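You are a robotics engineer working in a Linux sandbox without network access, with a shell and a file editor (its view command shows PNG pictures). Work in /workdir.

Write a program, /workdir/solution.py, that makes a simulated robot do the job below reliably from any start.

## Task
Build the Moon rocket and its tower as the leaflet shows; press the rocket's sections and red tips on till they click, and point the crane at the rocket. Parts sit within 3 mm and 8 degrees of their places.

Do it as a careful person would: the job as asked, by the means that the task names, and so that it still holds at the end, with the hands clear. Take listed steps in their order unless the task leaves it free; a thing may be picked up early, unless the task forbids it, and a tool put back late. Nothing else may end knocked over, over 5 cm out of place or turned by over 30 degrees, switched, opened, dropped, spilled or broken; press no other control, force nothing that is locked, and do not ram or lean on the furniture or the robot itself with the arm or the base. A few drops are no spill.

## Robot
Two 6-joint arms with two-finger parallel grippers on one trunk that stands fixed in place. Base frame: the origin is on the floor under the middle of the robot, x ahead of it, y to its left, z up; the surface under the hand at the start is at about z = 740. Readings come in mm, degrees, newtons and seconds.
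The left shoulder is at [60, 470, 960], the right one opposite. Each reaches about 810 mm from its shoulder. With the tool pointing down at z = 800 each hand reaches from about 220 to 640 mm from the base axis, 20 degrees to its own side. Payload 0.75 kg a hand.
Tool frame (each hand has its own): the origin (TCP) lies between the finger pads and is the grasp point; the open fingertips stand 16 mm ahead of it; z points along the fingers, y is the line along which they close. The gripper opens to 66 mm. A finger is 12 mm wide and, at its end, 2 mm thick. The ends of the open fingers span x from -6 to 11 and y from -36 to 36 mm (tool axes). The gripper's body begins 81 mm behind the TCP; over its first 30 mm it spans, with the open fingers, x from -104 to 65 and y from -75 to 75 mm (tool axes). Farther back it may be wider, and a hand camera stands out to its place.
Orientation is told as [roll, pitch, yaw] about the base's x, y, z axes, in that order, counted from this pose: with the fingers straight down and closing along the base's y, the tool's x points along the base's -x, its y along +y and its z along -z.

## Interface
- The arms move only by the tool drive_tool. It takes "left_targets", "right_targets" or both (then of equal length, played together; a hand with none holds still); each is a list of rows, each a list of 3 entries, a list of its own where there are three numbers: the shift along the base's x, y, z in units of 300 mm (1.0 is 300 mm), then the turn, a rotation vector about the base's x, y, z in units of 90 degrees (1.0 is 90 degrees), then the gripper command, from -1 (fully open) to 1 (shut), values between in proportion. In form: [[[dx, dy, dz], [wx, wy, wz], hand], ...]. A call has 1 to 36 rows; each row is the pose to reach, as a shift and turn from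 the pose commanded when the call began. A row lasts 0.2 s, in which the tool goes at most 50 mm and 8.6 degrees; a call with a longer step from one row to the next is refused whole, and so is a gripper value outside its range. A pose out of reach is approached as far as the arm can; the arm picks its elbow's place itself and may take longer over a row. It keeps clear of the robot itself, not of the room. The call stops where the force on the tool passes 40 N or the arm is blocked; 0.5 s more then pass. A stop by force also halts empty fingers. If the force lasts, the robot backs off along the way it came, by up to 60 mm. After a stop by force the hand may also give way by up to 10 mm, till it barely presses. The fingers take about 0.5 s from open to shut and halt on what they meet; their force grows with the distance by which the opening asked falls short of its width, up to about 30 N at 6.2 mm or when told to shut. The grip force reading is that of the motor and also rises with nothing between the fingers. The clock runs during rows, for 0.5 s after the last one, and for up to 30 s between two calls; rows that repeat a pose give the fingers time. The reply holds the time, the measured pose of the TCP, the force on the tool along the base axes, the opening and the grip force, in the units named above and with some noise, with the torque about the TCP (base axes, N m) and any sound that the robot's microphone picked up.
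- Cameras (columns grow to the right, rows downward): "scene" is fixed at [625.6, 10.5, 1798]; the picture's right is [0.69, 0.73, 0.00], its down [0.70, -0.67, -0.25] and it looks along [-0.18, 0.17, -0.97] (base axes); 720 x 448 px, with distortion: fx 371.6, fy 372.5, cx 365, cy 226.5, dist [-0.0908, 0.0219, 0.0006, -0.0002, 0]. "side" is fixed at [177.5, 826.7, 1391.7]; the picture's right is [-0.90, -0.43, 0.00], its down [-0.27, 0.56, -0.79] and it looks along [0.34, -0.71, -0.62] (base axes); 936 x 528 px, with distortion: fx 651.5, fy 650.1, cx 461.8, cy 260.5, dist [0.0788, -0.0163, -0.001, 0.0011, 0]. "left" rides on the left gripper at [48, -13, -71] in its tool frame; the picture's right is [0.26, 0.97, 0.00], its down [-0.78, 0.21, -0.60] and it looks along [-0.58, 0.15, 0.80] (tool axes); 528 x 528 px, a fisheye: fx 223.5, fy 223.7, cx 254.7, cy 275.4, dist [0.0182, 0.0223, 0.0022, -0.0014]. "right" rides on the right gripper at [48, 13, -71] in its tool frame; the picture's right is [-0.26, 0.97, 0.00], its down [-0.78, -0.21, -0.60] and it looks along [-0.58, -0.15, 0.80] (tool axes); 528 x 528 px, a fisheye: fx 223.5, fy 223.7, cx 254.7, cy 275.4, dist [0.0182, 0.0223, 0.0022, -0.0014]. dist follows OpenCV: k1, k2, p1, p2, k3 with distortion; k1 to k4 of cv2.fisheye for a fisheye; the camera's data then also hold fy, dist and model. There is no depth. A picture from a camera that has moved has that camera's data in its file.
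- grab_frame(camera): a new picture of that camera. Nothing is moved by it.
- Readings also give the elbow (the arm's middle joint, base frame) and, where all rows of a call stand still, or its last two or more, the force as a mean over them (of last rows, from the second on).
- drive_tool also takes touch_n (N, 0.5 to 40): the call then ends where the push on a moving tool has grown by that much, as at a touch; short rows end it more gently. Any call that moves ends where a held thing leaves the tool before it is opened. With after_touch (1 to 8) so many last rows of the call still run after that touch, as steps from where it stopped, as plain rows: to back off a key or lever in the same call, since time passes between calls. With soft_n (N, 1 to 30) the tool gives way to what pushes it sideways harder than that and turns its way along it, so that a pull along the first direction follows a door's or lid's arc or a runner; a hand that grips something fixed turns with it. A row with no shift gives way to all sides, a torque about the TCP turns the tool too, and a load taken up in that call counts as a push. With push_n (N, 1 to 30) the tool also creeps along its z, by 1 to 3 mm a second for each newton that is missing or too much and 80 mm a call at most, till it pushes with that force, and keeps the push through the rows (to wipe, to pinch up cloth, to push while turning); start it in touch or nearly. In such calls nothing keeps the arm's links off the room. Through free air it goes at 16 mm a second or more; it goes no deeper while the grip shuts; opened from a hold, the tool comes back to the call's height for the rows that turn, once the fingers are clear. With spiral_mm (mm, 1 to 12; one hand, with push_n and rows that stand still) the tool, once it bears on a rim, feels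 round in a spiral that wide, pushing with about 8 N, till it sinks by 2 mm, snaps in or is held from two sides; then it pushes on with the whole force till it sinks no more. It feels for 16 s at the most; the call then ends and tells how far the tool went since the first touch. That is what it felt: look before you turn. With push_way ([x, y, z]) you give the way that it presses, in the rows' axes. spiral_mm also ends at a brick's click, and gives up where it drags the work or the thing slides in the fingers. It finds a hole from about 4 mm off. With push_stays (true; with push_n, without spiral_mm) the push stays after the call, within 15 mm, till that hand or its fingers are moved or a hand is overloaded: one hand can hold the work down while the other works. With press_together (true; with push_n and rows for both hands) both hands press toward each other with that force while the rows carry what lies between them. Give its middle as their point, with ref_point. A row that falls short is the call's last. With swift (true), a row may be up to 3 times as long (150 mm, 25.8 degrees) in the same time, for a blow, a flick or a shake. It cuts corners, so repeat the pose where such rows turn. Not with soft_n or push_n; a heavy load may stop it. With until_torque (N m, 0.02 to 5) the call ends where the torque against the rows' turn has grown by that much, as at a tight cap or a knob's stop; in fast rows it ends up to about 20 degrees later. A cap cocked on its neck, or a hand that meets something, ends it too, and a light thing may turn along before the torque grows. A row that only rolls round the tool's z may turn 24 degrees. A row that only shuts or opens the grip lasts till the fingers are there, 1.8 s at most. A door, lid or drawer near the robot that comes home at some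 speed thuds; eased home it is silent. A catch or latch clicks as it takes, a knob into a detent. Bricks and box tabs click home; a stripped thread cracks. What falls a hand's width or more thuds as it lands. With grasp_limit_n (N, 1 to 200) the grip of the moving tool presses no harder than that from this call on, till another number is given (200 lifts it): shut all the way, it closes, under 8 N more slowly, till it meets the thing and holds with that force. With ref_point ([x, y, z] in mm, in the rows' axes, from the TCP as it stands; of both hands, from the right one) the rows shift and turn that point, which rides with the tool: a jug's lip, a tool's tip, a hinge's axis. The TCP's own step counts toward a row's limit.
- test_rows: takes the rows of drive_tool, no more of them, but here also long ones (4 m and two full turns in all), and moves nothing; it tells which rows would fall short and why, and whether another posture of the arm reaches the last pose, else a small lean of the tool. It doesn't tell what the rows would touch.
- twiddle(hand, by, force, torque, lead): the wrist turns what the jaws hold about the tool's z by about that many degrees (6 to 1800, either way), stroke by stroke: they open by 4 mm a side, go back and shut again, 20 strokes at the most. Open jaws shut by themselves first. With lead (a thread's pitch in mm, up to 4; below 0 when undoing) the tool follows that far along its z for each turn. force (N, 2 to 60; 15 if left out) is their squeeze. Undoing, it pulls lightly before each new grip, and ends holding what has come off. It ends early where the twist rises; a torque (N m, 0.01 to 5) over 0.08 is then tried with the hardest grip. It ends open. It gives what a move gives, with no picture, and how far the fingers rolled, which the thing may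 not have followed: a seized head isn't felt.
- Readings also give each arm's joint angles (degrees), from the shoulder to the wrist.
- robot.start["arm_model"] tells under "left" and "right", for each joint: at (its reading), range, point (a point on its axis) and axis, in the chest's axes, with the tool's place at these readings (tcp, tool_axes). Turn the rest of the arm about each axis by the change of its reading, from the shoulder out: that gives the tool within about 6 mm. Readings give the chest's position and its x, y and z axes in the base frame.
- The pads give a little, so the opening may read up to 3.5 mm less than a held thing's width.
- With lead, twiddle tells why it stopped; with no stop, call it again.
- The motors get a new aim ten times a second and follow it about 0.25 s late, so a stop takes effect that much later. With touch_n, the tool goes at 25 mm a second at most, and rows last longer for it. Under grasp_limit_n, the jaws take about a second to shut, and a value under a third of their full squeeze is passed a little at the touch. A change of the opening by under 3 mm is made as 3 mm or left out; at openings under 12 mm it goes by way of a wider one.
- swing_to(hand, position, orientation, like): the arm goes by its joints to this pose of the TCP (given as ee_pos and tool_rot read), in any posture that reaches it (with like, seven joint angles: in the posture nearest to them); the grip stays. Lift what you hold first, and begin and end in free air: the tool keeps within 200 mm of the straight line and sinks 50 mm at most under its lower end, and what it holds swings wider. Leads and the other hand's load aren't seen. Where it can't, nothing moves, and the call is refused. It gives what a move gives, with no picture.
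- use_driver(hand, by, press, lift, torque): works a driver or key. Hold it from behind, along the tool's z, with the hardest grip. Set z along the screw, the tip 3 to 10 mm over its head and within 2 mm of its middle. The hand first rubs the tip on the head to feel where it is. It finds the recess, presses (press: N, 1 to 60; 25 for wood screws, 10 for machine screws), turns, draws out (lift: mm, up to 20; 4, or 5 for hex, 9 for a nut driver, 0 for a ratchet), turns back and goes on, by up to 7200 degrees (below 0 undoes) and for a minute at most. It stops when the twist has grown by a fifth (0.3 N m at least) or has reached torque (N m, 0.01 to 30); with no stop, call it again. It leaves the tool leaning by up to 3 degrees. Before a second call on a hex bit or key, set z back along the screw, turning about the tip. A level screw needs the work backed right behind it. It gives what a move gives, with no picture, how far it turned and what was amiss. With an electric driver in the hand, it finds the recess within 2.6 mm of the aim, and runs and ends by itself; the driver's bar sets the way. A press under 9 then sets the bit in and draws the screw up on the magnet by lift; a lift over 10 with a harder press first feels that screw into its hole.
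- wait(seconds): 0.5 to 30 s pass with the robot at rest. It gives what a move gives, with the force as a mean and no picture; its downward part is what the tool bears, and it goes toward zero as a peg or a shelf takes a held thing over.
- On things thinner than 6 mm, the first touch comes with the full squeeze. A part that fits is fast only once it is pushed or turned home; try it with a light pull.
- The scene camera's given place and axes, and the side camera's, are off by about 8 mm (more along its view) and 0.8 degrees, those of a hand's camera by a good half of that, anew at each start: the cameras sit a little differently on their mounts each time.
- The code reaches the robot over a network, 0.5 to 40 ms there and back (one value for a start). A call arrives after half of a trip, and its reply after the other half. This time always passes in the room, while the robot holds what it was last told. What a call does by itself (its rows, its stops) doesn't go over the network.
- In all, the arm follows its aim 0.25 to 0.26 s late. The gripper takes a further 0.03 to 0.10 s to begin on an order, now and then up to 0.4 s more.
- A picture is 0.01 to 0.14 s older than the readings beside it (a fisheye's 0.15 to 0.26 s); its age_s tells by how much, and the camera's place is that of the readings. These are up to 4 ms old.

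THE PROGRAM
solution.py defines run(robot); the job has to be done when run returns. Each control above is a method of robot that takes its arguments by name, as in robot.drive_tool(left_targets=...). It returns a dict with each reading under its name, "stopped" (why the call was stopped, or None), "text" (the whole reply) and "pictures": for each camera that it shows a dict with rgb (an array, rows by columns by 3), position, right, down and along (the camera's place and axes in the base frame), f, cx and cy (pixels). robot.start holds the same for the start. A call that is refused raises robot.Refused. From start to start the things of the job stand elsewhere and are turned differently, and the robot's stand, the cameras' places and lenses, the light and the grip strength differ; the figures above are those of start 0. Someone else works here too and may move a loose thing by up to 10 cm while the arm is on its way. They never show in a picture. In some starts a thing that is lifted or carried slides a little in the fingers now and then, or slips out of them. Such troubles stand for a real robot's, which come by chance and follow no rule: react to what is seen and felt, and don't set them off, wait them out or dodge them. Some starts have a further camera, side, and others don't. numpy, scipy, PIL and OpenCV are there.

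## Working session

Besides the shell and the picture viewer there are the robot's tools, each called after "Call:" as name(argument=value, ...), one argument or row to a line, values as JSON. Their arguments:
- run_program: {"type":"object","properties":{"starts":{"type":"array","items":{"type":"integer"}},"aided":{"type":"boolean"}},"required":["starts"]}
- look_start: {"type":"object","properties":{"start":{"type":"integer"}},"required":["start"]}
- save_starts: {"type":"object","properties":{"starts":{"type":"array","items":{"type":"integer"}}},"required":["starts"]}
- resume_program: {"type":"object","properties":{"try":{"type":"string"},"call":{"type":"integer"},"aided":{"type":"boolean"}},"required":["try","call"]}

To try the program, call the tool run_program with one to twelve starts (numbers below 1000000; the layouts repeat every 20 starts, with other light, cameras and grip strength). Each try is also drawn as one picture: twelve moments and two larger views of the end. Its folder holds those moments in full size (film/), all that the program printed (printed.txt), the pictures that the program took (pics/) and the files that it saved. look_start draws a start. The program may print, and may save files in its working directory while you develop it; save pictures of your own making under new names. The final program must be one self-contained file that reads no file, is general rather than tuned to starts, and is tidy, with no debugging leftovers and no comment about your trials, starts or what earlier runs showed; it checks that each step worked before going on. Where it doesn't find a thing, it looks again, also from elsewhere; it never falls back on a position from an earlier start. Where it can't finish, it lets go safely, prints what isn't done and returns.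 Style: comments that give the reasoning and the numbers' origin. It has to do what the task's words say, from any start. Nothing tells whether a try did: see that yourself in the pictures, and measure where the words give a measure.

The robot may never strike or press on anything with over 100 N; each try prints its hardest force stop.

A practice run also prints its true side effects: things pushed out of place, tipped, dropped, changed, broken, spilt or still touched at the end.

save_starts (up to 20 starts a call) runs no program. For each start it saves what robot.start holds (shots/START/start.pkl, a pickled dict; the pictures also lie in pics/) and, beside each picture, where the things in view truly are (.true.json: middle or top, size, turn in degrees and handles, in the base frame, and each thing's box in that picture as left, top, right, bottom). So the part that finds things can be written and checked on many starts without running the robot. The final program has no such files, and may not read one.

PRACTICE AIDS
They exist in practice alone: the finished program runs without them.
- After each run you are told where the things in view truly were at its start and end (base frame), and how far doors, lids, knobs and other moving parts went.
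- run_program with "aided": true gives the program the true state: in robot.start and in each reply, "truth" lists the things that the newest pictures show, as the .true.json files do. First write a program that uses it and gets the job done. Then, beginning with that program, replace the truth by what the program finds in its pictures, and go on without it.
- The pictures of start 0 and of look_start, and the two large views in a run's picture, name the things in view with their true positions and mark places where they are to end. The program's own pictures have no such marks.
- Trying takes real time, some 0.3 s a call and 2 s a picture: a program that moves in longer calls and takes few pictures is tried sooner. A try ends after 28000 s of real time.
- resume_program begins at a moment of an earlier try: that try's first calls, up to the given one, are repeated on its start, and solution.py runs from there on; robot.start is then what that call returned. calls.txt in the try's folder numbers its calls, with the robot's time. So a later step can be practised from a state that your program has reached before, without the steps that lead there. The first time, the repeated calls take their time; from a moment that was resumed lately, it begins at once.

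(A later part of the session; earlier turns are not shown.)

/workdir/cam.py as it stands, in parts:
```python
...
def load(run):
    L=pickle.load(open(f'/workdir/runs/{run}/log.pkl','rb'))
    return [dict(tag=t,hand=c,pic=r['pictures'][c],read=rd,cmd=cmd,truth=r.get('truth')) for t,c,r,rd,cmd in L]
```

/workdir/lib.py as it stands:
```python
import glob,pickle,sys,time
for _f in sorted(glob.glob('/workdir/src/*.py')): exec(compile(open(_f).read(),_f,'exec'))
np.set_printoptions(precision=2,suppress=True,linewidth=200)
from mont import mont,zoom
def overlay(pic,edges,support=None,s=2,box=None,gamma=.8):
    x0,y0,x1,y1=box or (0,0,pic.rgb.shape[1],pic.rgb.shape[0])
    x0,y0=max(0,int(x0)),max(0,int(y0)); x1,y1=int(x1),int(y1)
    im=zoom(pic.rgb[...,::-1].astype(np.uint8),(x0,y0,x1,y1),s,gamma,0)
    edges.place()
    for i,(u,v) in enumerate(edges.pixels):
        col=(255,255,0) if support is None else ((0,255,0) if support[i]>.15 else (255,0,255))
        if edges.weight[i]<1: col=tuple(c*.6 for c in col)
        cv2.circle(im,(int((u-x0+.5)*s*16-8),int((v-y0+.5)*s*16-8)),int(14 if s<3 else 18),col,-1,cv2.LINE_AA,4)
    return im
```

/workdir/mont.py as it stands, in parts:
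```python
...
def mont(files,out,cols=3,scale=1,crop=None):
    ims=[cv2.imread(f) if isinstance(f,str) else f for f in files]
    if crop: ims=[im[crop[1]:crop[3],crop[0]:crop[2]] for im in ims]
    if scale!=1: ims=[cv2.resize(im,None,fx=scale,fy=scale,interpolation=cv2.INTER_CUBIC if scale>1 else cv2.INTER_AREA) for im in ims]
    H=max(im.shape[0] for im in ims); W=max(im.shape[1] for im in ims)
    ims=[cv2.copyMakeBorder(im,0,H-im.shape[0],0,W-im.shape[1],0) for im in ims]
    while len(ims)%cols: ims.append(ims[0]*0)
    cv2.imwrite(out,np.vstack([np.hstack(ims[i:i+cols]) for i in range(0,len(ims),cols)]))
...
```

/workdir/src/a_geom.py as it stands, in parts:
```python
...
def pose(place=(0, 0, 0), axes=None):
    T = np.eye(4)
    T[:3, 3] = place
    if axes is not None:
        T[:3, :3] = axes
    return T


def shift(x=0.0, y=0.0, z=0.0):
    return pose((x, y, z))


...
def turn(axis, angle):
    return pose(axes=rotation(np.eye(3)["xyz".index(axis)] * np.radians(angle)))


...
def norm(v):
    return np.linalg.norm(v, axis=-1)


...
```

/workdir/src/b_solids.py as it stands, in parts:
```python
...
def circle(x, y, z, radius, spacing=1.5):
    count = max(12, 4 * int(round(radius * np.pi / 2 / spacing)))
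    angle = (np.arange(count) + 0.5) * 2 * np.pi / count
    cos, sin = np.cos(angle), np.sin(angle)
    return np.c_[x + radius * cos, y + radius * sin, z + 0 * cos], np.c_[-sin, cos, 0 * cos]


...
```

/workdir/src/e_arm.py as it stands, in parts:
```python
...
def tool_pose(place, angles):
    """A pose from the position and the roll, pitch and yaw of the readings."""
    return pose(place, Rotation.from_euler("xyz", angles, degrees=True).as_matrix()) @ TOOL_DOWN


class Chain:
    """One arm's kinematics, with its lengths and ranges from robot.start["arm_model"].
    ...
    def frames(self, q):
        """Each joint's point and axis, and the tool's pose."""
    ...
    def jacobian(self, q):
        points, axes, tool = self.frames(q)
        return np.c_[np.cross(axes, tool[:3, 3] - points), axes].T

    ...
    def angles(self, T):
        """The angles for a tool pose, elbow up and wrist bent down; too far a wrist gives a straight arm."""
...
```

View /workdir/start0/pics/000_side.png

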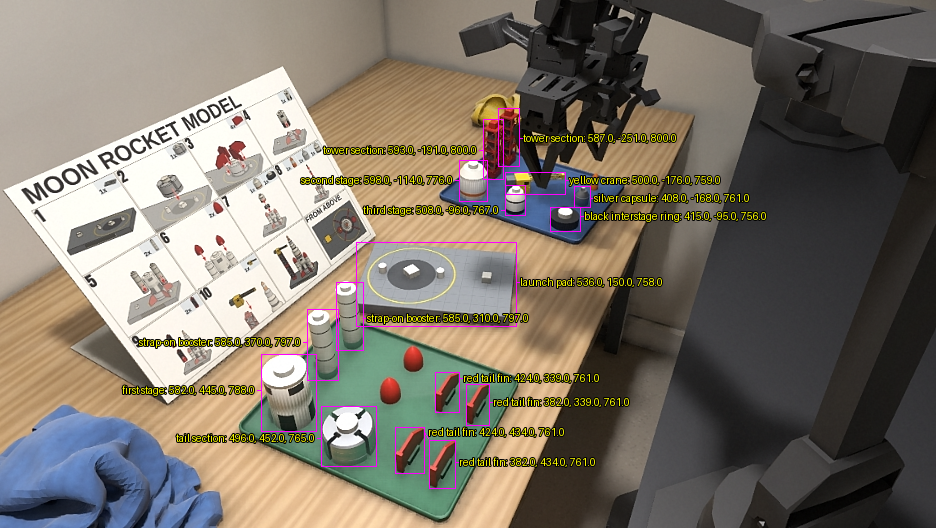

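View /workdir/start0/pics/000_scene.png

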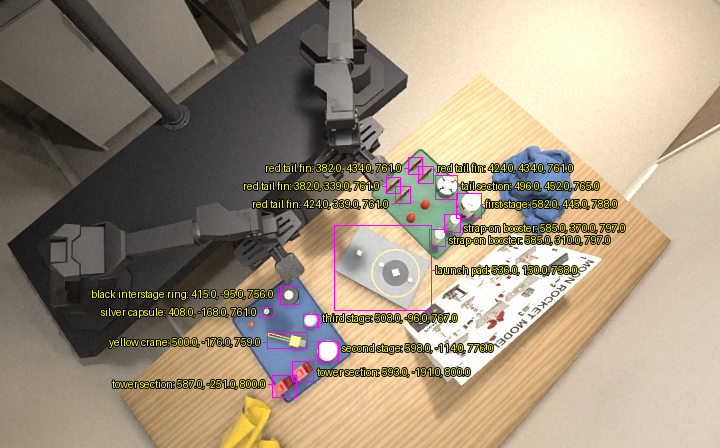

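```bash
cd /workdir; export OMP_NUM_THREADS=1; cat > t7.py <<'E'
from lib import *
C=pickle.load(open('cal.pkl','rb'))
def grav(c,q):
    P,A,tool=c.frames(q)
    # masses at upper-mid, fore-mid, hand
    ms=[(0.8,(P[1]+P[2])/2,1),(0.7,(P[2]+P[3])/2,2),(0.9,P[3]+0.55*(tool[:3,3]-P[3])-12*tool[:3,0],5)]
    tau=np.zeros(6)
    for m,p,last in ms:
        for j in range(last+1): tau[j]+=np.cross(p-P[j],[0,0,-9.81*m])@A[j]/1000
    return tau
for run in ['004_start2','004_start6','004_start13']:
  s=pickle.load(open('shots/%s/start.pkl'%run.split('start')[1],'rb'))
  ch={h:Chain(s['arm_model'][h],np.array(s['chest position'])) for h in('left','right')}
  print(run,s['chest position'],s['chest axes'],ch['left'].shoulder)
  for h in('left','right'):
    c=ch[h]; rows=[r for r in C if r[0]==run and r[2]==h]
    J=[];E=[];G=[];S=[];Q=[];N=[]
    for _,i,_,rd,cmd,Tr,Tt,sup,n in rows:
        q=c.angles(Tr); Q.append(q); J.append(c.jacobian(q)); E.append(gap(Tr,Tt)); G.append(grav(c,q)); N.append((i,sup,n))
        S.append(np.degrees(c.angles(pose(cmd[h][0],cmd[h][1]))-q))
    J,E,G,S,Q=map(np.array,(J,E,G,S,Q))
    W=np.r_[1,1,1,[1/np.radians(.25)]*3]
    def fit(use):
        cols=[];names=[]
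        for j in range(6): cols.append(J[:,:,j]*np.radians(1)); names.append('o%d'%j)
        if 'g' in use:
            for j in range(1,6): cols.append(J[:,:,j]*np.radians(1)*G[:,j:j+1]); names.append('g%d'%j)
        if 's' in use:
            for j in range(6): cols.append(J[:,:,j]*np.radians(1)*np.clip(S[:,j:j+1]/.3,-1,1)); names.append('s%d'%j)
        if 'k' in use:
            for j in range(6): cols.append(J[:,:,j]*np.radians(1)*(Q[:,j:j+1]-Q[:,j].mean())); names.append('k%d'%j)
        if 'b' in use:
            for j in range(3): cols.append(np.tile(np.eye(6)[j],(len(J),1))); names.append('b%d'%j)
        if 't' in use:
            Rt=np.array([r[5][:3,:3] for r in rows])
            for j in range(3): cols.append(np.c_[Rt[:,:,j],0*Rt[:,:,j]]); names.append('t%d'%j)
            for j in range(2): cols.append(np.c_[0*Rt[:,:,j],Rt[:,:,j]]*np.radians(1)); names.append('r%d'%j)
        A=np.stack(cols,-1)*W[:,None]; y=E*W; w=np.ones(len(J))
        for it in range(8):
            Aw=(A*w[:,None,None]).reshape(-1,len(cols)); x=np.linalg.solve(Aw.T@Aw+np.eye(len(cols))*.02,Aw.T@(y*w[:,None]).ravel())
            r=y-A@x; nr=norm(r); w=1/np.sqrt(1+(nr/np.median(nr)/1.5)**4)
        r=r/W; r[:,3:]=np.degrees(r[:,3:])
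        print('  ',h,use,'mad',1.48*np.median(abs(r),0),' '.join('%s=%.2f'%z for z in zip(names,x)))
        return r
    for use in ('','g','gs','gsb','gsbt','gsbtk'): r=fit(use)
E
python t7.py
```

```text
004_start2 [0.1, 0.1, 960.0] [[1.0, 0.0004, 0.0], [-0.0004, 1.0, 0.0], [0.0, 0.0, 1.0]] [ 60.1 470.1 960. ]
   left  mad [0.81 1.04 1.55 0.32 0.35 0.28] o0=0.07 o1=-0.03 o2=-0.25 o3=0.38 o4=0.75 o5=-0.94
   left g mad [0.87 1.09 1.41 0.31 0.32 0.26] o0=0.06 o1=-0.47 o2=0.12 o3=0.37 o4=0.75 o5=-0.95 g1=0.06 g2=-0.10 g3=0.20 g4=0.08 g5=5.42
   left gs mad [0.92 1.04 1.29 0.31 0.29 0.27] o0=0.08 o1=-0.45 o2=0.24 o3=0.35 o4=0.73 o5=-0.93 g1=0.05 g2=-0.13 g3=0.16 g4=0.11 g5=5.19 s0=0.03 s1=-0.02 s2=-0.02 s3=0.05 s4=0.03 s5=0.05
   left gsb mad [0.85 0.69 1.2  0.24 0.17 0.16] o0=0.69 o1=0.34 o2=-0.03 o3=0.29 o4=0.16 o5=-0.33 g1=0.01 g2=-0.01 g3=-0.04 g4=0.17 g5=-0.71 s0=0.06 s1=-0.01 s2=-0.01 s3=0.07 s4=-0.01 s5=0.07 b0=-4.19 b1=-3.29 b2=4.80
   left gsbt mad [0.72 0.72 1.23 0.22 0.18 0.09] o0=0.55 o1=0.02 o2=0.27 o3=0.21 o4=0.25 o5=-0.43 g1=0.03 g2=-0.10 g3=-0.26 g4=0.02 g5=-0.78 s0=0.05 s1=-0.02 s2=-0.01 s3=-0.02 s4=-0.09 s5=-0.02 b0=-2.92 b1=-2.65 b2=2.78 t0=0.19 t1=0.26 t2=-0.68 r0=-0.22 r1=0.17
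   left gsbtk mad [0.76 0.79 1.01 0.2  0.18 0.15] o0=0.33 o1=-0.68 o2=0.11 o3=0.17 o4=0.29 o5=-0.61 g1=0.18 g2=-0.14 g3=-0.29 g4=0.44 g5=0.22 s0=0.04 s1=-0.02 s2=-0.02 s3=-0.01 s4=-0.07 s5=-0.06 k0=-0.30 k1=-0.44 k2=0.48 k3=-0.15 k4=0.44 k5=-0.09 b0=-2.66 b1=-0.44 b2=3.37 t0=0.10 t1=0.09 t2=-0.33 r0=-0.27 r1=0.17
   right  mad [0.71 1.18 1.5  0.22 0.27 0.12] o0=1.96 o1=-0.82 o2=0.73 o3=-3.22 o4=-2.38 o5=-1.37
   right g mad [0.7  1.02 0.77 0.3  0.22 0.13] o0=1.96 o1=-1.76 o2=0.36 o3=-3.23 o4=-2.31 o5=-1.36 g1=0.11 g2=0.12 g3=-0.09 g4=-0.47 g5=-1.61
   right gs mad [0.63 1.02 0.76 0.28 0.23 0.13] o0=1.98 o1=-1.77 o2=0.34 o3=-3.23 o4=-2.33 o5=-1.44 g1=0.11 g2=0.13 g3=-0.14 g4=-0.45 g5=-1.41 s0=-0.02 s1=0.01 s2=0.01 s3=0.01 s4=0.02 s5=0.10
   right gsb mad [0.83 0.28 0.55 0.15 0.15 0.11] o0=1.26 o1=0.41 o2=-1.07 o3=-3.15 o4=-2.11 o5=-1.93 g1=-0.00 g2=0.09 g3=-0.17 g4=-0.25 g5=0.20 s0=0.13 s1=0.01 s2=0.03 s3=-0.01 s4=-0.05 s5=0.03 b0=-7.52 b1=-0.82 b2=2.94
   right gsbt mad [0.49 0.42 0.35 0.1  0.12 0.08] o0=1.27 o1=0.59 o2=-0.75 o3=-3.23 o4=-2.06 o5=-1.86 g1=-0.02 g2=0.02 g3=0.13 g4=-0.07 g5=0.45 s0=0.12 s1=0.00 s2=-0.00 s3=0.02 s4=-0.00 s5=0.02 b0=-7.35 b1=-0.14 b2=3.19 t0=-0.27 t1=0.08 t2=-0.85 r0=-0.13 r1=-0.26
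   right gsbtk mad [0.55 0.37 0.3  0.11 0.13 0.08] o0=1.30 o1=1.13 o2=-1.55 o3=-3.23 o4=-2.03 o5=-1.83 g1=-0.07 g2=0.17 g3=-0.31 g4=-0.09 g5=0.59 s0=0.13 s1=0.00 s2=0.00 s3=0.06 s4=0.01 s5=0.01 k0=-0.15 k1=0.32 k2=0.15 k3=-0.25 k4=0.11 k5=-0.02 b0=-7.43 b1=-0.87 b2=3.22 t0=-0.11 t1=0.27 t2=-1.01 r0=-0.14 r1=-0.19
004_start6 [-0.0, -0.1, 959.9] [[1.0, 0.0, 0.0], [0.0, 1.0, 0.0], [0.0, 0.0, 1.0]] [ 60.  469.9 959.9]
   left  mad [1.02 1.64 1.27 0.23 0.3  0.32] o0=0.06 o1=0.64 o2=-1.16 o3=1.04 o4=1.86 o5=1.67
   left g mad [1.01 1.54 1.18 0.25 0.24 0.37] o0=0.06 o1=0.71 o2=-0.59 o3=1.03 o4=1.83 o5=1.68 g1=-0.01 g2=-0.17 g3=0.26 g4=0.29 g5=8.44
   left gs mad [0.87 1.5  0.91 0.27 0.16 0.3 ] o0=0.04 o1=0.53 o2=-0.59 o3=1.02 o4=1.85 o5=1.80 g1=0.02 g2=-0.17 g3=0.20 g4=0.31 g5=7.30 s0=-0.05 s1=-0.06 s2=-0.03 s3=0.05 s4=-0.01 s5=0.18
   left gsb mad [0.87 0.63 0.89 0.17 0.22 0.11] o0=-0.52 o1=0.05 o2=0.42 o3=1.03 o4=1.04 o5=1.19 g1=0.03 g2=-0.07 g3=-0.14 g4=0.07 g5=-2.13 s0=-0.01 s1=-0.05 s2=-0.01 s3=0.10 s4=0.10 s5=0.05 b0=6.34 b1=0.56 b2=3.64
   left gsbt mad [0.74 0.56 0.84 0.17 0.16 0.1 ] o0=-0.60 o1=-0.23 o2=0.48 o3=0.99 o4=1.10 o5=1.12 g1=0.05 g2=-0.09 g3=-0.22 g4=-0.03 g5=-2.21 s0=0.01 s1=-0.05 s2=-0.02 s3=-0.03 s4=-0.02 s5=-0.02 b0=7.03 b1=0.65 b2=2.68 t0=0.83 t1=0.71 t2=0.09 r0=-0.18 r1=0.17
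   left gsbtk mad [0.7  0.63 0.69 0.16 0.16 0.17] o0=-0.77 o1=-0.94 o2=-1.22 o3=1.00 o4=1.48 o5=0.95 g1=0.28 g2=0.04 g3=-0.42 g4=-0.02 g5=-1.00 s0=0.02 s1=-0.03 s2=-0.03 s3=-0.07 s4=-0.02 s5=-0.12 k0=-0.53 k1=-0.65 k2=0.78 k3=-0.46 k4=0.37 k5=-0.27 b0=4.75 b1=4.45 b2=3.66 t0=1.05 t1=0.45 t2=0.16 r0=-0.26 r1=0.22
   right  mad [0.88 1.08 1.22 0.14 0.22 0.18] o0=-1.00 o1=-0.31 o2=-0.23 o3=1.82 o4=1.60 o5=3.88
   right g mad [0.83 1.14 1.24 0.13 0.23 0.17] o0=-0.99 o1=-0.60 o2=0.15 o3=1.81 o4=1.57 o5=3.89 g1=0.03 g2=-0.09 g3=0.00 g4=0.07 g5=4.92
   right gs mad [0.9  0.81 1.16 0.21 0.16 0.12] o0=-1.03 o1=-0.60 o2=0.07 o3=1.77 o4=1.62 o5=3.99 g1=0.03 g2=-0.09 g3=0.13 g4=0.04 g5=3.69 s0=0.02 s1=-0.02 s2=0.01 s3=-0.10 s4=-0.07 s5=-0.20
   right gsb mad [0.76 0.57 0.91 0.18 0.17 0.11] o0=-1.10 o1=-0.04 o2=-0.51 o3=1.87 o4=1.30 o5=3.76 g1=0.01 g2=0.10 g3=-0.02 g4=-0.21 g5=0.29 s0=0.01 s1=-0.01 s2=0.02 s3=0.01 s4=-0.07 s5=-0.03 b0=-0.77 b1=0.49 b2=4.19
   right gsbt mad [0.53 0.57 0.57 0.18 0.14 0.09] o0=-1.01 o1=-0.20 o2=-0.01 o3=1.85 o4=1.49 o5=3.84 g1=0.02 g2=-0.02 g3=-0.17 g4=-0.25 g5=0.10 s0=0.00 s1=-0.01 s2=-0.01 s3=-0.00 s4=-0.07 s5=-0.02 b0=1.56 b1=1.40 b2=2.66 t0=1.18 t1=0.58 t2=-1.71 r0=0.07 r1=-0.12
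   right gsbtk mad [0.48 0.59 0.68 0.13 0.15 0.09] o0=-0.91 o1=-0.30 o2=-0.58 o3=1.86 o4=1.50 o5=3.90 g1=0.07 g2=0.04 g3=0.30 g4=-0.06 g5=0.99 s0=-0.00 s1=-0.01 s2=-0.01 s3=-0.03 s4=-0.07 s5=-0.01 k0=-0.16 k1=0.01 k2=0.40 k3=0.31 k4=0.32 k5=-0.04 b0=1.58 b1=0.00 b2=3.61 t0=0.91 t1=0.62 t2=-1.81 r0=0.11 r1=-0.14
004_start13 [-0.0, -0.1, 959.9] [[1.0, 0.0, 0.0], [0.0, 1.0, 0.0], [0.0, 0.0, 1.0]] [ 60.  469.9 959.9]
   left  mad [0.69 0.62 1.05 0.2  0.17 0.15] o0=0.13 o1=-0.47 o2=0.18 o3=-0.62 o4=0.13 o5=6.00
   left g mad [0.71 0.52 0.82 0.21 0.14 0.14] o0=0.13 o1=-0.83 o2=0.85 o3=-0.62 o4=0.10 o5=6.00 g1=0.05 g2=-0.18 g3=0.05 g4=0.15 g5=2.95
   left gs mad [0.69 0.56 0.75 0.21 0.13 0.1 ] o0=0.18 o1=-0.85 o2=0.86 o3=-0.67 o4=0.10 o5=6.14 g1=0.05 g2=-0.18 g3=0.01 g4=0.13 g5=2.74 s0=0.05 s1=-0.01 s2=-0.01 s3=0.07 s4=-0.01 s5=0.16
   left gsb mad [0.76 0.61 0.93 0.15 0.19 0.1 ] o0=0.26 o1=0.29 o2=0.03 o3=-0.69 o4=-0.18 o5=6.19 g1=-0.00 g2=-0.06 g3=-0.12 g4=0.09 g5=0.05 s0=0.08 s1=-0.01 s2=-0.00 s3=0.08 s4=-0.02 s5=0.12 b0=-1.97 b1=1.08 b2=4.32
   left gsbt mad [0.6  0.68 0.85 0.18 0.16 0.08] o0=0.22 o1=0.21 o2=0.13 o3=-0.73 o4=-0.11 o5=6.18 g1=-0.00 g2=-0.09 g3=-0.15 g4=0.06 g5=0.06 s0=0.06 s1=-0.02 s2=-0.01 s3=0.07 s4=-0.02 s5=0.10 b0=-1.37 b1=1.50 b2=3.26 t0=-0.14 t1=-0.43 t2=-0.31 r0=-0.06 r1=0.02
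   left gsbtk mad [0.66 0.65 0.7  0.19 0.17 0.12] o0=0.08 o1=-0.36 o2=-0.78 o3=-0.76 o4=0.11 o5=6.00 g1=0.14 g2=-0.02 g3=-0.39 g4=0.18 g5=1.05 s0=0.06 s1=-0.01 s2=-0.01 s3=0.09 s4=-0.01 s5=-0.00 k0=-0.29 k1=-0.37 k2=0.51 k3=-0.39 k4=0.32 k5=-0.19 b0=-2.21 b1=3.80 b2=3.80 t0=-0.27 t1=-0.58 t2=-0.29 r0=-0.13 r1=0.04
   right  mad [1.76 1.31 0.68 0.21 0.37 0.25] o0=-0.16 o1=1.09 o2=-2.19 o3=-0.51 o4=3.36 o5=-1.66
   right g mad [1.67 1.1  0.72 0.25 0.29 0.21] o0=-0.16 o1=1.39 o2=-1.41 o3=-0.52 o4=3.35 o5=-1.68 g1=-0.03 g2=-0.21 g3=-0.31 g4=0.07 g5=8.04
   right gs mad [1.54 1.03 0.65 0.22 0.24 0.21] o0=-0.13 o1=1.37 o2=-1.59 o3=-0.66 o4=3.39 o5=-1.51 g1=-0.03 g2=-0.17 g3=-0.28 g4=0.00 g5=7.20 s0=-0.04 s1=-0.01 s2=-0.01 s3=-0.16 s4=-0.07 s5=-0.22
   right gsb mad [0.72 0.57 0.43 0.19 0.16 0.13] o0=-0.10 o1=-0.04 o2=-0.22 o3=-0.65 o4=2.83 o5=-1.60 g1=0.04 g2=-0.10 g3=-0.25 g4=-0.19 g5=0.53 s0=0.01 s1=-0.01 s2=-0.02 s3=-0.15 s4=-0.04 s5=-0.03 b0=3.87 b1=3.22 b2=1.41
   right gsbt mad [0.56 0.47 0.46 0.17 0.15 0.12] o0=-0.17 o1=0.42 o2=-0.51 o3=-0.68 o4=2.73 o5=-1.68 g1=0.01 g2=-0.04 g3=0.09 g4=0.02 g5=0.62 s0=-0.01 s1=-0.01 s2=-0.02 s3=-0.12 s4=-0.02 s5=-0.01 b0=1.96 b1=3.50 b2=3.22 t0=-0.93 t1=-0.58 t2=0.18 r0=-0.13 r1=-0.21
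   right gsbtk mad [0.62 0.44 0.47 0.15 0.16 0.13] o0=-0.03 o1=0.27 o2=-0.99 o3=-0.64 o4=2.75 o5=-1.60 g1=0.07 g2=-0.03 g3=0.08 g4=0.36 g5=1.32 s0=-0.04 s1=-0.00 s2=-0.01 s3=-0.08 s4=-0.01 s5=0.01 k0=-0.24 k1=-0.05 k2=0.36 k3=-0.10 k4=0.37 k5=-0.09 b0=1.95 b1=1.85 b2=3.49 t0=-1.15 t1=-0.48 t2=0.01 r0=-0.10 r1=-0.19
```

```bash
cd /workdir; cat > build.py <<'E'
"""build.py [extra.py ...] : concatenates src/*.py (+ extras) into solution.py"""
import sys,glob
files=sorted(glob.glob('/workdir/src/*.py'))+sys.argv[1:]
open('/workdir/solution.py','w').write('\n\n\n'.join(open(f).read().strip('\n') for f in files)+'\n')
E
mkdir -p ex; cat > ex/fric.py <<'E'
import pickle
def run(robot):
    last=robot.start; H=('left','right'); log=[]
    ch={h:Chain(last['arm_model'][h],np.array([0,0,960.])) for h in H}
    rd=lambda h: tool_pose(last[h+'_ee_pos'],last[h+'_tool_rot'])
    cmd={h:rd(h) for h in H}
    def go(T,tag,hold=0,n=None):
        nonlocal last
        g={h:gap(cmd[h],T[h]) for h in H}
        n=n or int(max(1,max(max(norm(g[h][:3])/30,np.degrees(norm(g[h][3:]))/6) for h in H)+1))
        rows={h+'_targets':[[list(g[h][:3]*min(1,i/n)/300),list(np.degrees(g[h][3:])*min(1,i/n)/90),-1] for i in range(1,n+1+hold)] for h in H}
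        last=robot.drive_tool(**rows); cmd.update(T)
        log.append((tag,{k:v for k,v in last.items() if k!='pictures'},dict(cmd)))
    def tp(h,r,z,tilt):
        sg=1 if h=='left' else -1
        return shift(60,sg*470,0)@turn('z',-sg*15)@shift(r,0,z)@turn('y',-tilt)@TOOL_DOWN
    for k,(r,z,tilt) in enumerate(((400,900,0),(560,900,10),(560,920,45))):
        T0={h:tp(h,r,z,tilt) for h in H}; go(T0,(k,'go'),2)
        q0={h:ch[h].angles(T0[h]) for h in H}
        for d in list(np.arange(0,2,.2))+list(np.arange(2,-2,-.2))+list(np.arange(-2,.1,.2)):
            go({h:ch[h].frames(q0[h]+np.radians(d)*np.array([.5,.7,1,1,1,1]))[2] for h in H},(k,'sweep'))
        for i in range(4):
            last=robot.wait(seconds=2); log.append(((k,'wait'),{k:v for k,v in last.items() if k!='pictures'},dict(cmd)))
    print(last['text'])
    pickle.dump(log,open('log.pkl','wb'))
E
python build.py ex/fric.py; python -c "import solution"; python -c "import matplotlib" 
```

```text
Traceback (most recent call last):
  File "<string>", line 1, in <module>
    import matplotlib
ModuleNotFoundError: No module named 'matplotlib'
```

Call:
run_program(
  starts=[2,6],
  aided=true,
)

```text
start 2: the program ran to its end; ended at 128 s after 138 calls; force stops 0; side effects: none; picture: runs/005_start2/film.png
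truly, at the start (base frame, mm): launch pad middle [420.0, 47.0, 758.0], turned 136.0 degrees; tail section middle [390.0, 395.0, 765.0], turned -93.0 degrees; red tail fin middle [282.0, 389.0, 761.0], turned -93.0 degrees; red tail fin middle [277.0, 294.0, 761.0], turned -93.0 degrees; red tail fin middle [323.0, 387.0, 761.0], turned -93.0 degrees; red tail fin middle [319.0, 292.0, 761.0], turned -93.0 degrees; strap-on booster middle [481.0, 316.0, 797.0], turned -93.0 degrees; tower section middle [485.0, -230.0, 800.0], turned -90.0 degrees; strap-on booster middle [479.0, 256.0, 797.0], turned -93.0 degrees; tower section middle [485.0, -290.0, 800.0], turned -90.0 degrees; yellow crane middle [395.0, -282.0, 759.0], turned -38.0 degrees; first stage middle [482.0, 391.0, 788.0], turned -93.0 degrees; black interstage ring middle [298.0, -153.0, 756.0], turned -90.0 degrees; second stage middle [482.0, -153.0, 776.0], turned -90.0 degrees; third stage middle [390.0, -145.0, 767.0], turned -90.0 degrees; silver capsule middle [298.0, -227.0, 761.0], turned -90.0 degrees
truly, at the end (base frame, mm): launch pad middle [420.0, 47.0, 758.0], turned 136.0 degrees; tail section middle [390.0, 395.0, 765.0], turned -93.0 degrees; red tail fin middle [282.0, 389.0, 761.0], turned -93.0 degrees; red tail fin middle [277.0, 294.0, 761.0], turned -93.0 degrees; red tail fin middle [323.0, 387.0, 761.0], turned -93.0 degrees; red tail fin middle [319.0, 292.0, 761.0], turned -93.0 degrees; strap-on booster middle [481.0, 316.0, 797.0], turned -93.0 degrees; tower section middle [485.0, -230.0, 800.0], turned -90.0 degrees; strap-on booster middle [479.0, 256.0, 797.0], turned -93.0 degrees; tower section middle [485.0, -290.0, 800.0], turned -90.0 degrees; yellow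 crane middle [395.0, -282.0, 759.0], turned -38.0 degrees; first stage middle [482.0, 391.0, 788.0], turned -93.0 degrees; black interstage ring middle [298.0, -153.0, 756.0], turned -90.0 degrees; second stage middle [482.0, -153.0, 776.0], turned -90.0 degrees; third stage middle [390.0, -145.0, 767.0], turned -90.0 degrees; silver capsule middle [298.0, -227.0, 761.0], turned -90.0 degrees
time: 127.8
left_ee_pos: [598.6, 322.4, 920.5]
left_tool_rot: [-0.7, -44.7, -15.5]
left_wrist_force: [0.2, -0.7, 0.7]
left_mean force: [-0.25, 0.12, 0.95]
left_ft_torque: [0.02, -0.08, -0.01]
left_gripper_width: 66.0
left_grasp_force: 0.1
left_joint angles: [14.9, 20.8, 0.0, 100.8, 4.9, 13.9, -5.2]
left_elbow: [217.0, 427.9, 1218.8]
right_ee_pos: [600.0, -328.3, 922.2]
right_tool_rot: [0.7, -44.8, 15.2]
right_wrist_force: [0.2, -0.3, 0.4]
right_mean force: [-0.24, -0.68, 0.83]
right_ft_torque: [-0.01, -0.06, 0.02]
right_gripper_width: 66.0
right_grasp_force: 0.1
right_joint angles: [14.2, 20.6, 0.0, 100.7, 6.0, 14.1, -6.6]
right_elbow: [216.1, -430.0, 1219.9]
chest position: [0.1, 0.1, 960.0]
chest axes: [[1.0, 0.0, 0.0], [0.0, 1.0, 0.0], [0.0, 0.0, 1.0]]

start 6: the program ran to its end; ended at 132 s after 138 calls; force stops 0; side effects: none; picture: runs/005_start6/film.png
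truly, at the start (base frame, mm): launch pad middle [427.0, 81.0, 758.0], turned 11.0 degrees; tail section middle [440.0, 395.0, 765.0], turned -90.0 degrees; red tail fin middle [332.0, 384.0, 761.0], turned -90.0 degrees; red tail fin middle [332.0, 289.0, 761.0], turned -90.0 degrees; red tail fin middle [374.0, 384.0, 761.0], turned -90.0 degrees; red tail fin middle [374.0, 289.0, 761.0], turned -90.0 degrees; strap-on booster middle [535.0, 320.0, 797.0], turned -90.0 degrees; tower section middle [535.0, -230.0, 800.0], turned -90.0 degrees; strap-on booster middle [535.0, 260.0, 797.0], turned -90.0 degrees; tower section middle [535.0, -290.0, 800.0], turned -90.0 degrees; yellow crane middle [442.0, -259.0, 759.0], turned -5.0 degrees; first stage middle [532.0, 395.0, 788.0], turned -90.0 degrees; black interstage ring middle [348.0, -153.0, 756.0], turned -90.0 degrees; second stage middle [532.0, -153.0, 776.0], turned -90.0 degrees; third stage middle [440.0, -145.0, 767.0], turned -90.0 degrees; silver capsule middle [348.0, -227.0, 761.0], turned -90.0 degrees
truly, at the end (base frame, mm): launch pad middle [427.0, 81.0, 758.0], turned 11.0 degrees; tail section middle [440.0, 395.0, 765.0], turned -90.0 degrees; red tail fin middle [332.0, 384.0, 761.0], turned -90.0 degrees; red tail fin middle [332.0, 289.0, 761.0], turned -90.0 degrees; red tail fin middle [374.0, 384.0, 761.0], turned -90.0 degrees; red tail fin middle [374.0, 289.0, 761.0], turned -90.0 degrees; strap-on booster middle [535.0, 320.0, 797.0], turned -90.0 degrees; tower section middle [535.0, -230.0, 800.0], turned -90.0 degrees; strap-on booster middle [535.0, 260.0, 797.0], turned -90.0 degrees; tower section middle [535.0, -290.0, 800.0], turned -90.0 degrees; yellow crane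 middle [442.0, -259.0, 759.0], turned -5.0 degrees; first stage middle [532.0, 395.0, 788.0], turned -90.0 degrees; black interstage ring middle [348.0, -153.0, 756.0], turned -90.0 degrees; second stage middle [532.0, -153.0, 776.0], turned -90.0 degrees; third stage middle [440.0, -145.0, 767.0], turned -90.0 degrees; silver capsule middle [348.0, -227.0, 761.0], turned -90.0 degrees
time: 131.6
left_ee_pos: [598.5, 322.3, 918.9]
left_tool_rot: [-0.7, -44.9, -15.2]
left_wrist_force: [0.4, 0.2, 0.1]
left_mean force: [0.02, -0.12, 0.92]
left_ft_torque: [0.03, -0.06, -0.05]
left_gripper_width: 66.0
left_grasp_force: 0.1
left_joint angles: [15.0, 21.0, 0.0, 100.9, 3.7, 13.3, -3.8]
left_elbow: [216.9, 428.1, 1218.9]
right_ee_pos: [601.0, -327.6, 920.4]
right_tool_rot: [0.8, -45.1, 14.8]
right_wrist_force: [-0.2, -1.0, 0.8]
right_mean force: [0.97, -0.01, 1.11]
right_ft_torque: [-0.01, 0.08, 0.03]
right_gripper_width: 66.0
right_grasp_force: 0.0
right_joint angles: [14.3, 20.9, 0.0, 100.8, 5.2, 13.3, -5.5]
right_elbow: [217.9, -430.0, 1219.0]
chest position: [-0.0, -0.1, 959.9]
chest axes: [[1.0, 0.0, 0.0], [0.0, 1.0, 0.0], [0.0, 0.0, 1.0]]
```

```bash
cd /workdir; export OMP_NUM_THREADS=1; cat > plot.py <<'E'
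import numpy as np,cv2
def plot(series,title='',W=330,H=260,xr=None,yr=None,dots=True):
    im=np.full((H,W,3),255,np.uint8)
    X=np.concatenate([s[0] for s in series]);Y=np.concatenate([s[1] for s in series])
    xr=xr or (X.min()-1e-6,X.max()+1e-6); yr=yr or (Y.min()-1e-6,Y.max()+1e-6)
    f=lambda x,y:(int(35+(x-xr[0])/(xr[1]-xr[0])*(W-45)),int(H-20-(y-yr[0])/(yr[1]-yr[0])*(H-40)))
    for k in range(5):
        x=xr[0]+k*(xr[1]-xr[0])/4;y=yr[0]+k*(yr[1]-yr[0])/4
        cv2.line(im,f(x,yr[0]),f(x,yr[1]),(220,220,220));cv2.line(im,f(xr[0],y),f(xr[1],y),(220,220,220))
        cv2.putText(im,'%.3g'%x,(f(x,yr[0])[0]-10,H-6),0,.33,(0,0,0));cv2.putText(im,'%.3g'%y,(0,f(xr[0],y)[1]+3),0,.33,(0,0,0))
    cols=[(200,0,0),(0,0,220),(0,150,0),(0,150,200),(180,0,180),(0,0,0)]
    for i,(x,y) in enumerate(series):
        P=np.array([f(a,b) for a,b in zip(x,y)])
        if dots!='only': cv2.polylines(im,[P],False,cols[i%6],1,cv2.LINE_AA)
        if dots:
            for p in P: cv2.circle(im,tuple(map(int,p)),1,cols[i%6],-1)
    cv2.putText(im,title,(40,12),0,.4,(0,0,0))
    return im
E
cat > t8.py <<'E'
from lib import *
from plot import plot
ims={}
for run in ('005_start2','005_start6'):
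  L=pickle.load(open(f'runs/{run}/log.pkl','rb'))
  s=pickle.load(open('shots/%s/start.pkl'%run.split('start')[1],'rb'))
  for h in('left','right'):
    c=Chain(s['arm_model'][h],np.array([0,0,960.]))
    for k in range(3):
        R=[l for l in L if l[0][0]==k]
        qc=np.degrees([c.angles(l[2][h]) for l in R]); qr=np.degrees([c.angles(tool_pose(l[1][h+'_ee_pos'],l[1][h+'_tool_rot'])) for l in R])
        for j in range(6): ims.setdefault((k,j),[]).append((qc[:,j]-qc[0,j],qr[:,j]-qc[0,j]))
mont([plot(ims[k,j],'pose %d joint %d'%(k,j),W=280,H=280,xr=(-2,2),yr=(-2,2)) for k in range(3) for j in range(6)],'v/a.png',6)
E
python t8.py
```

```text
(no output)
```

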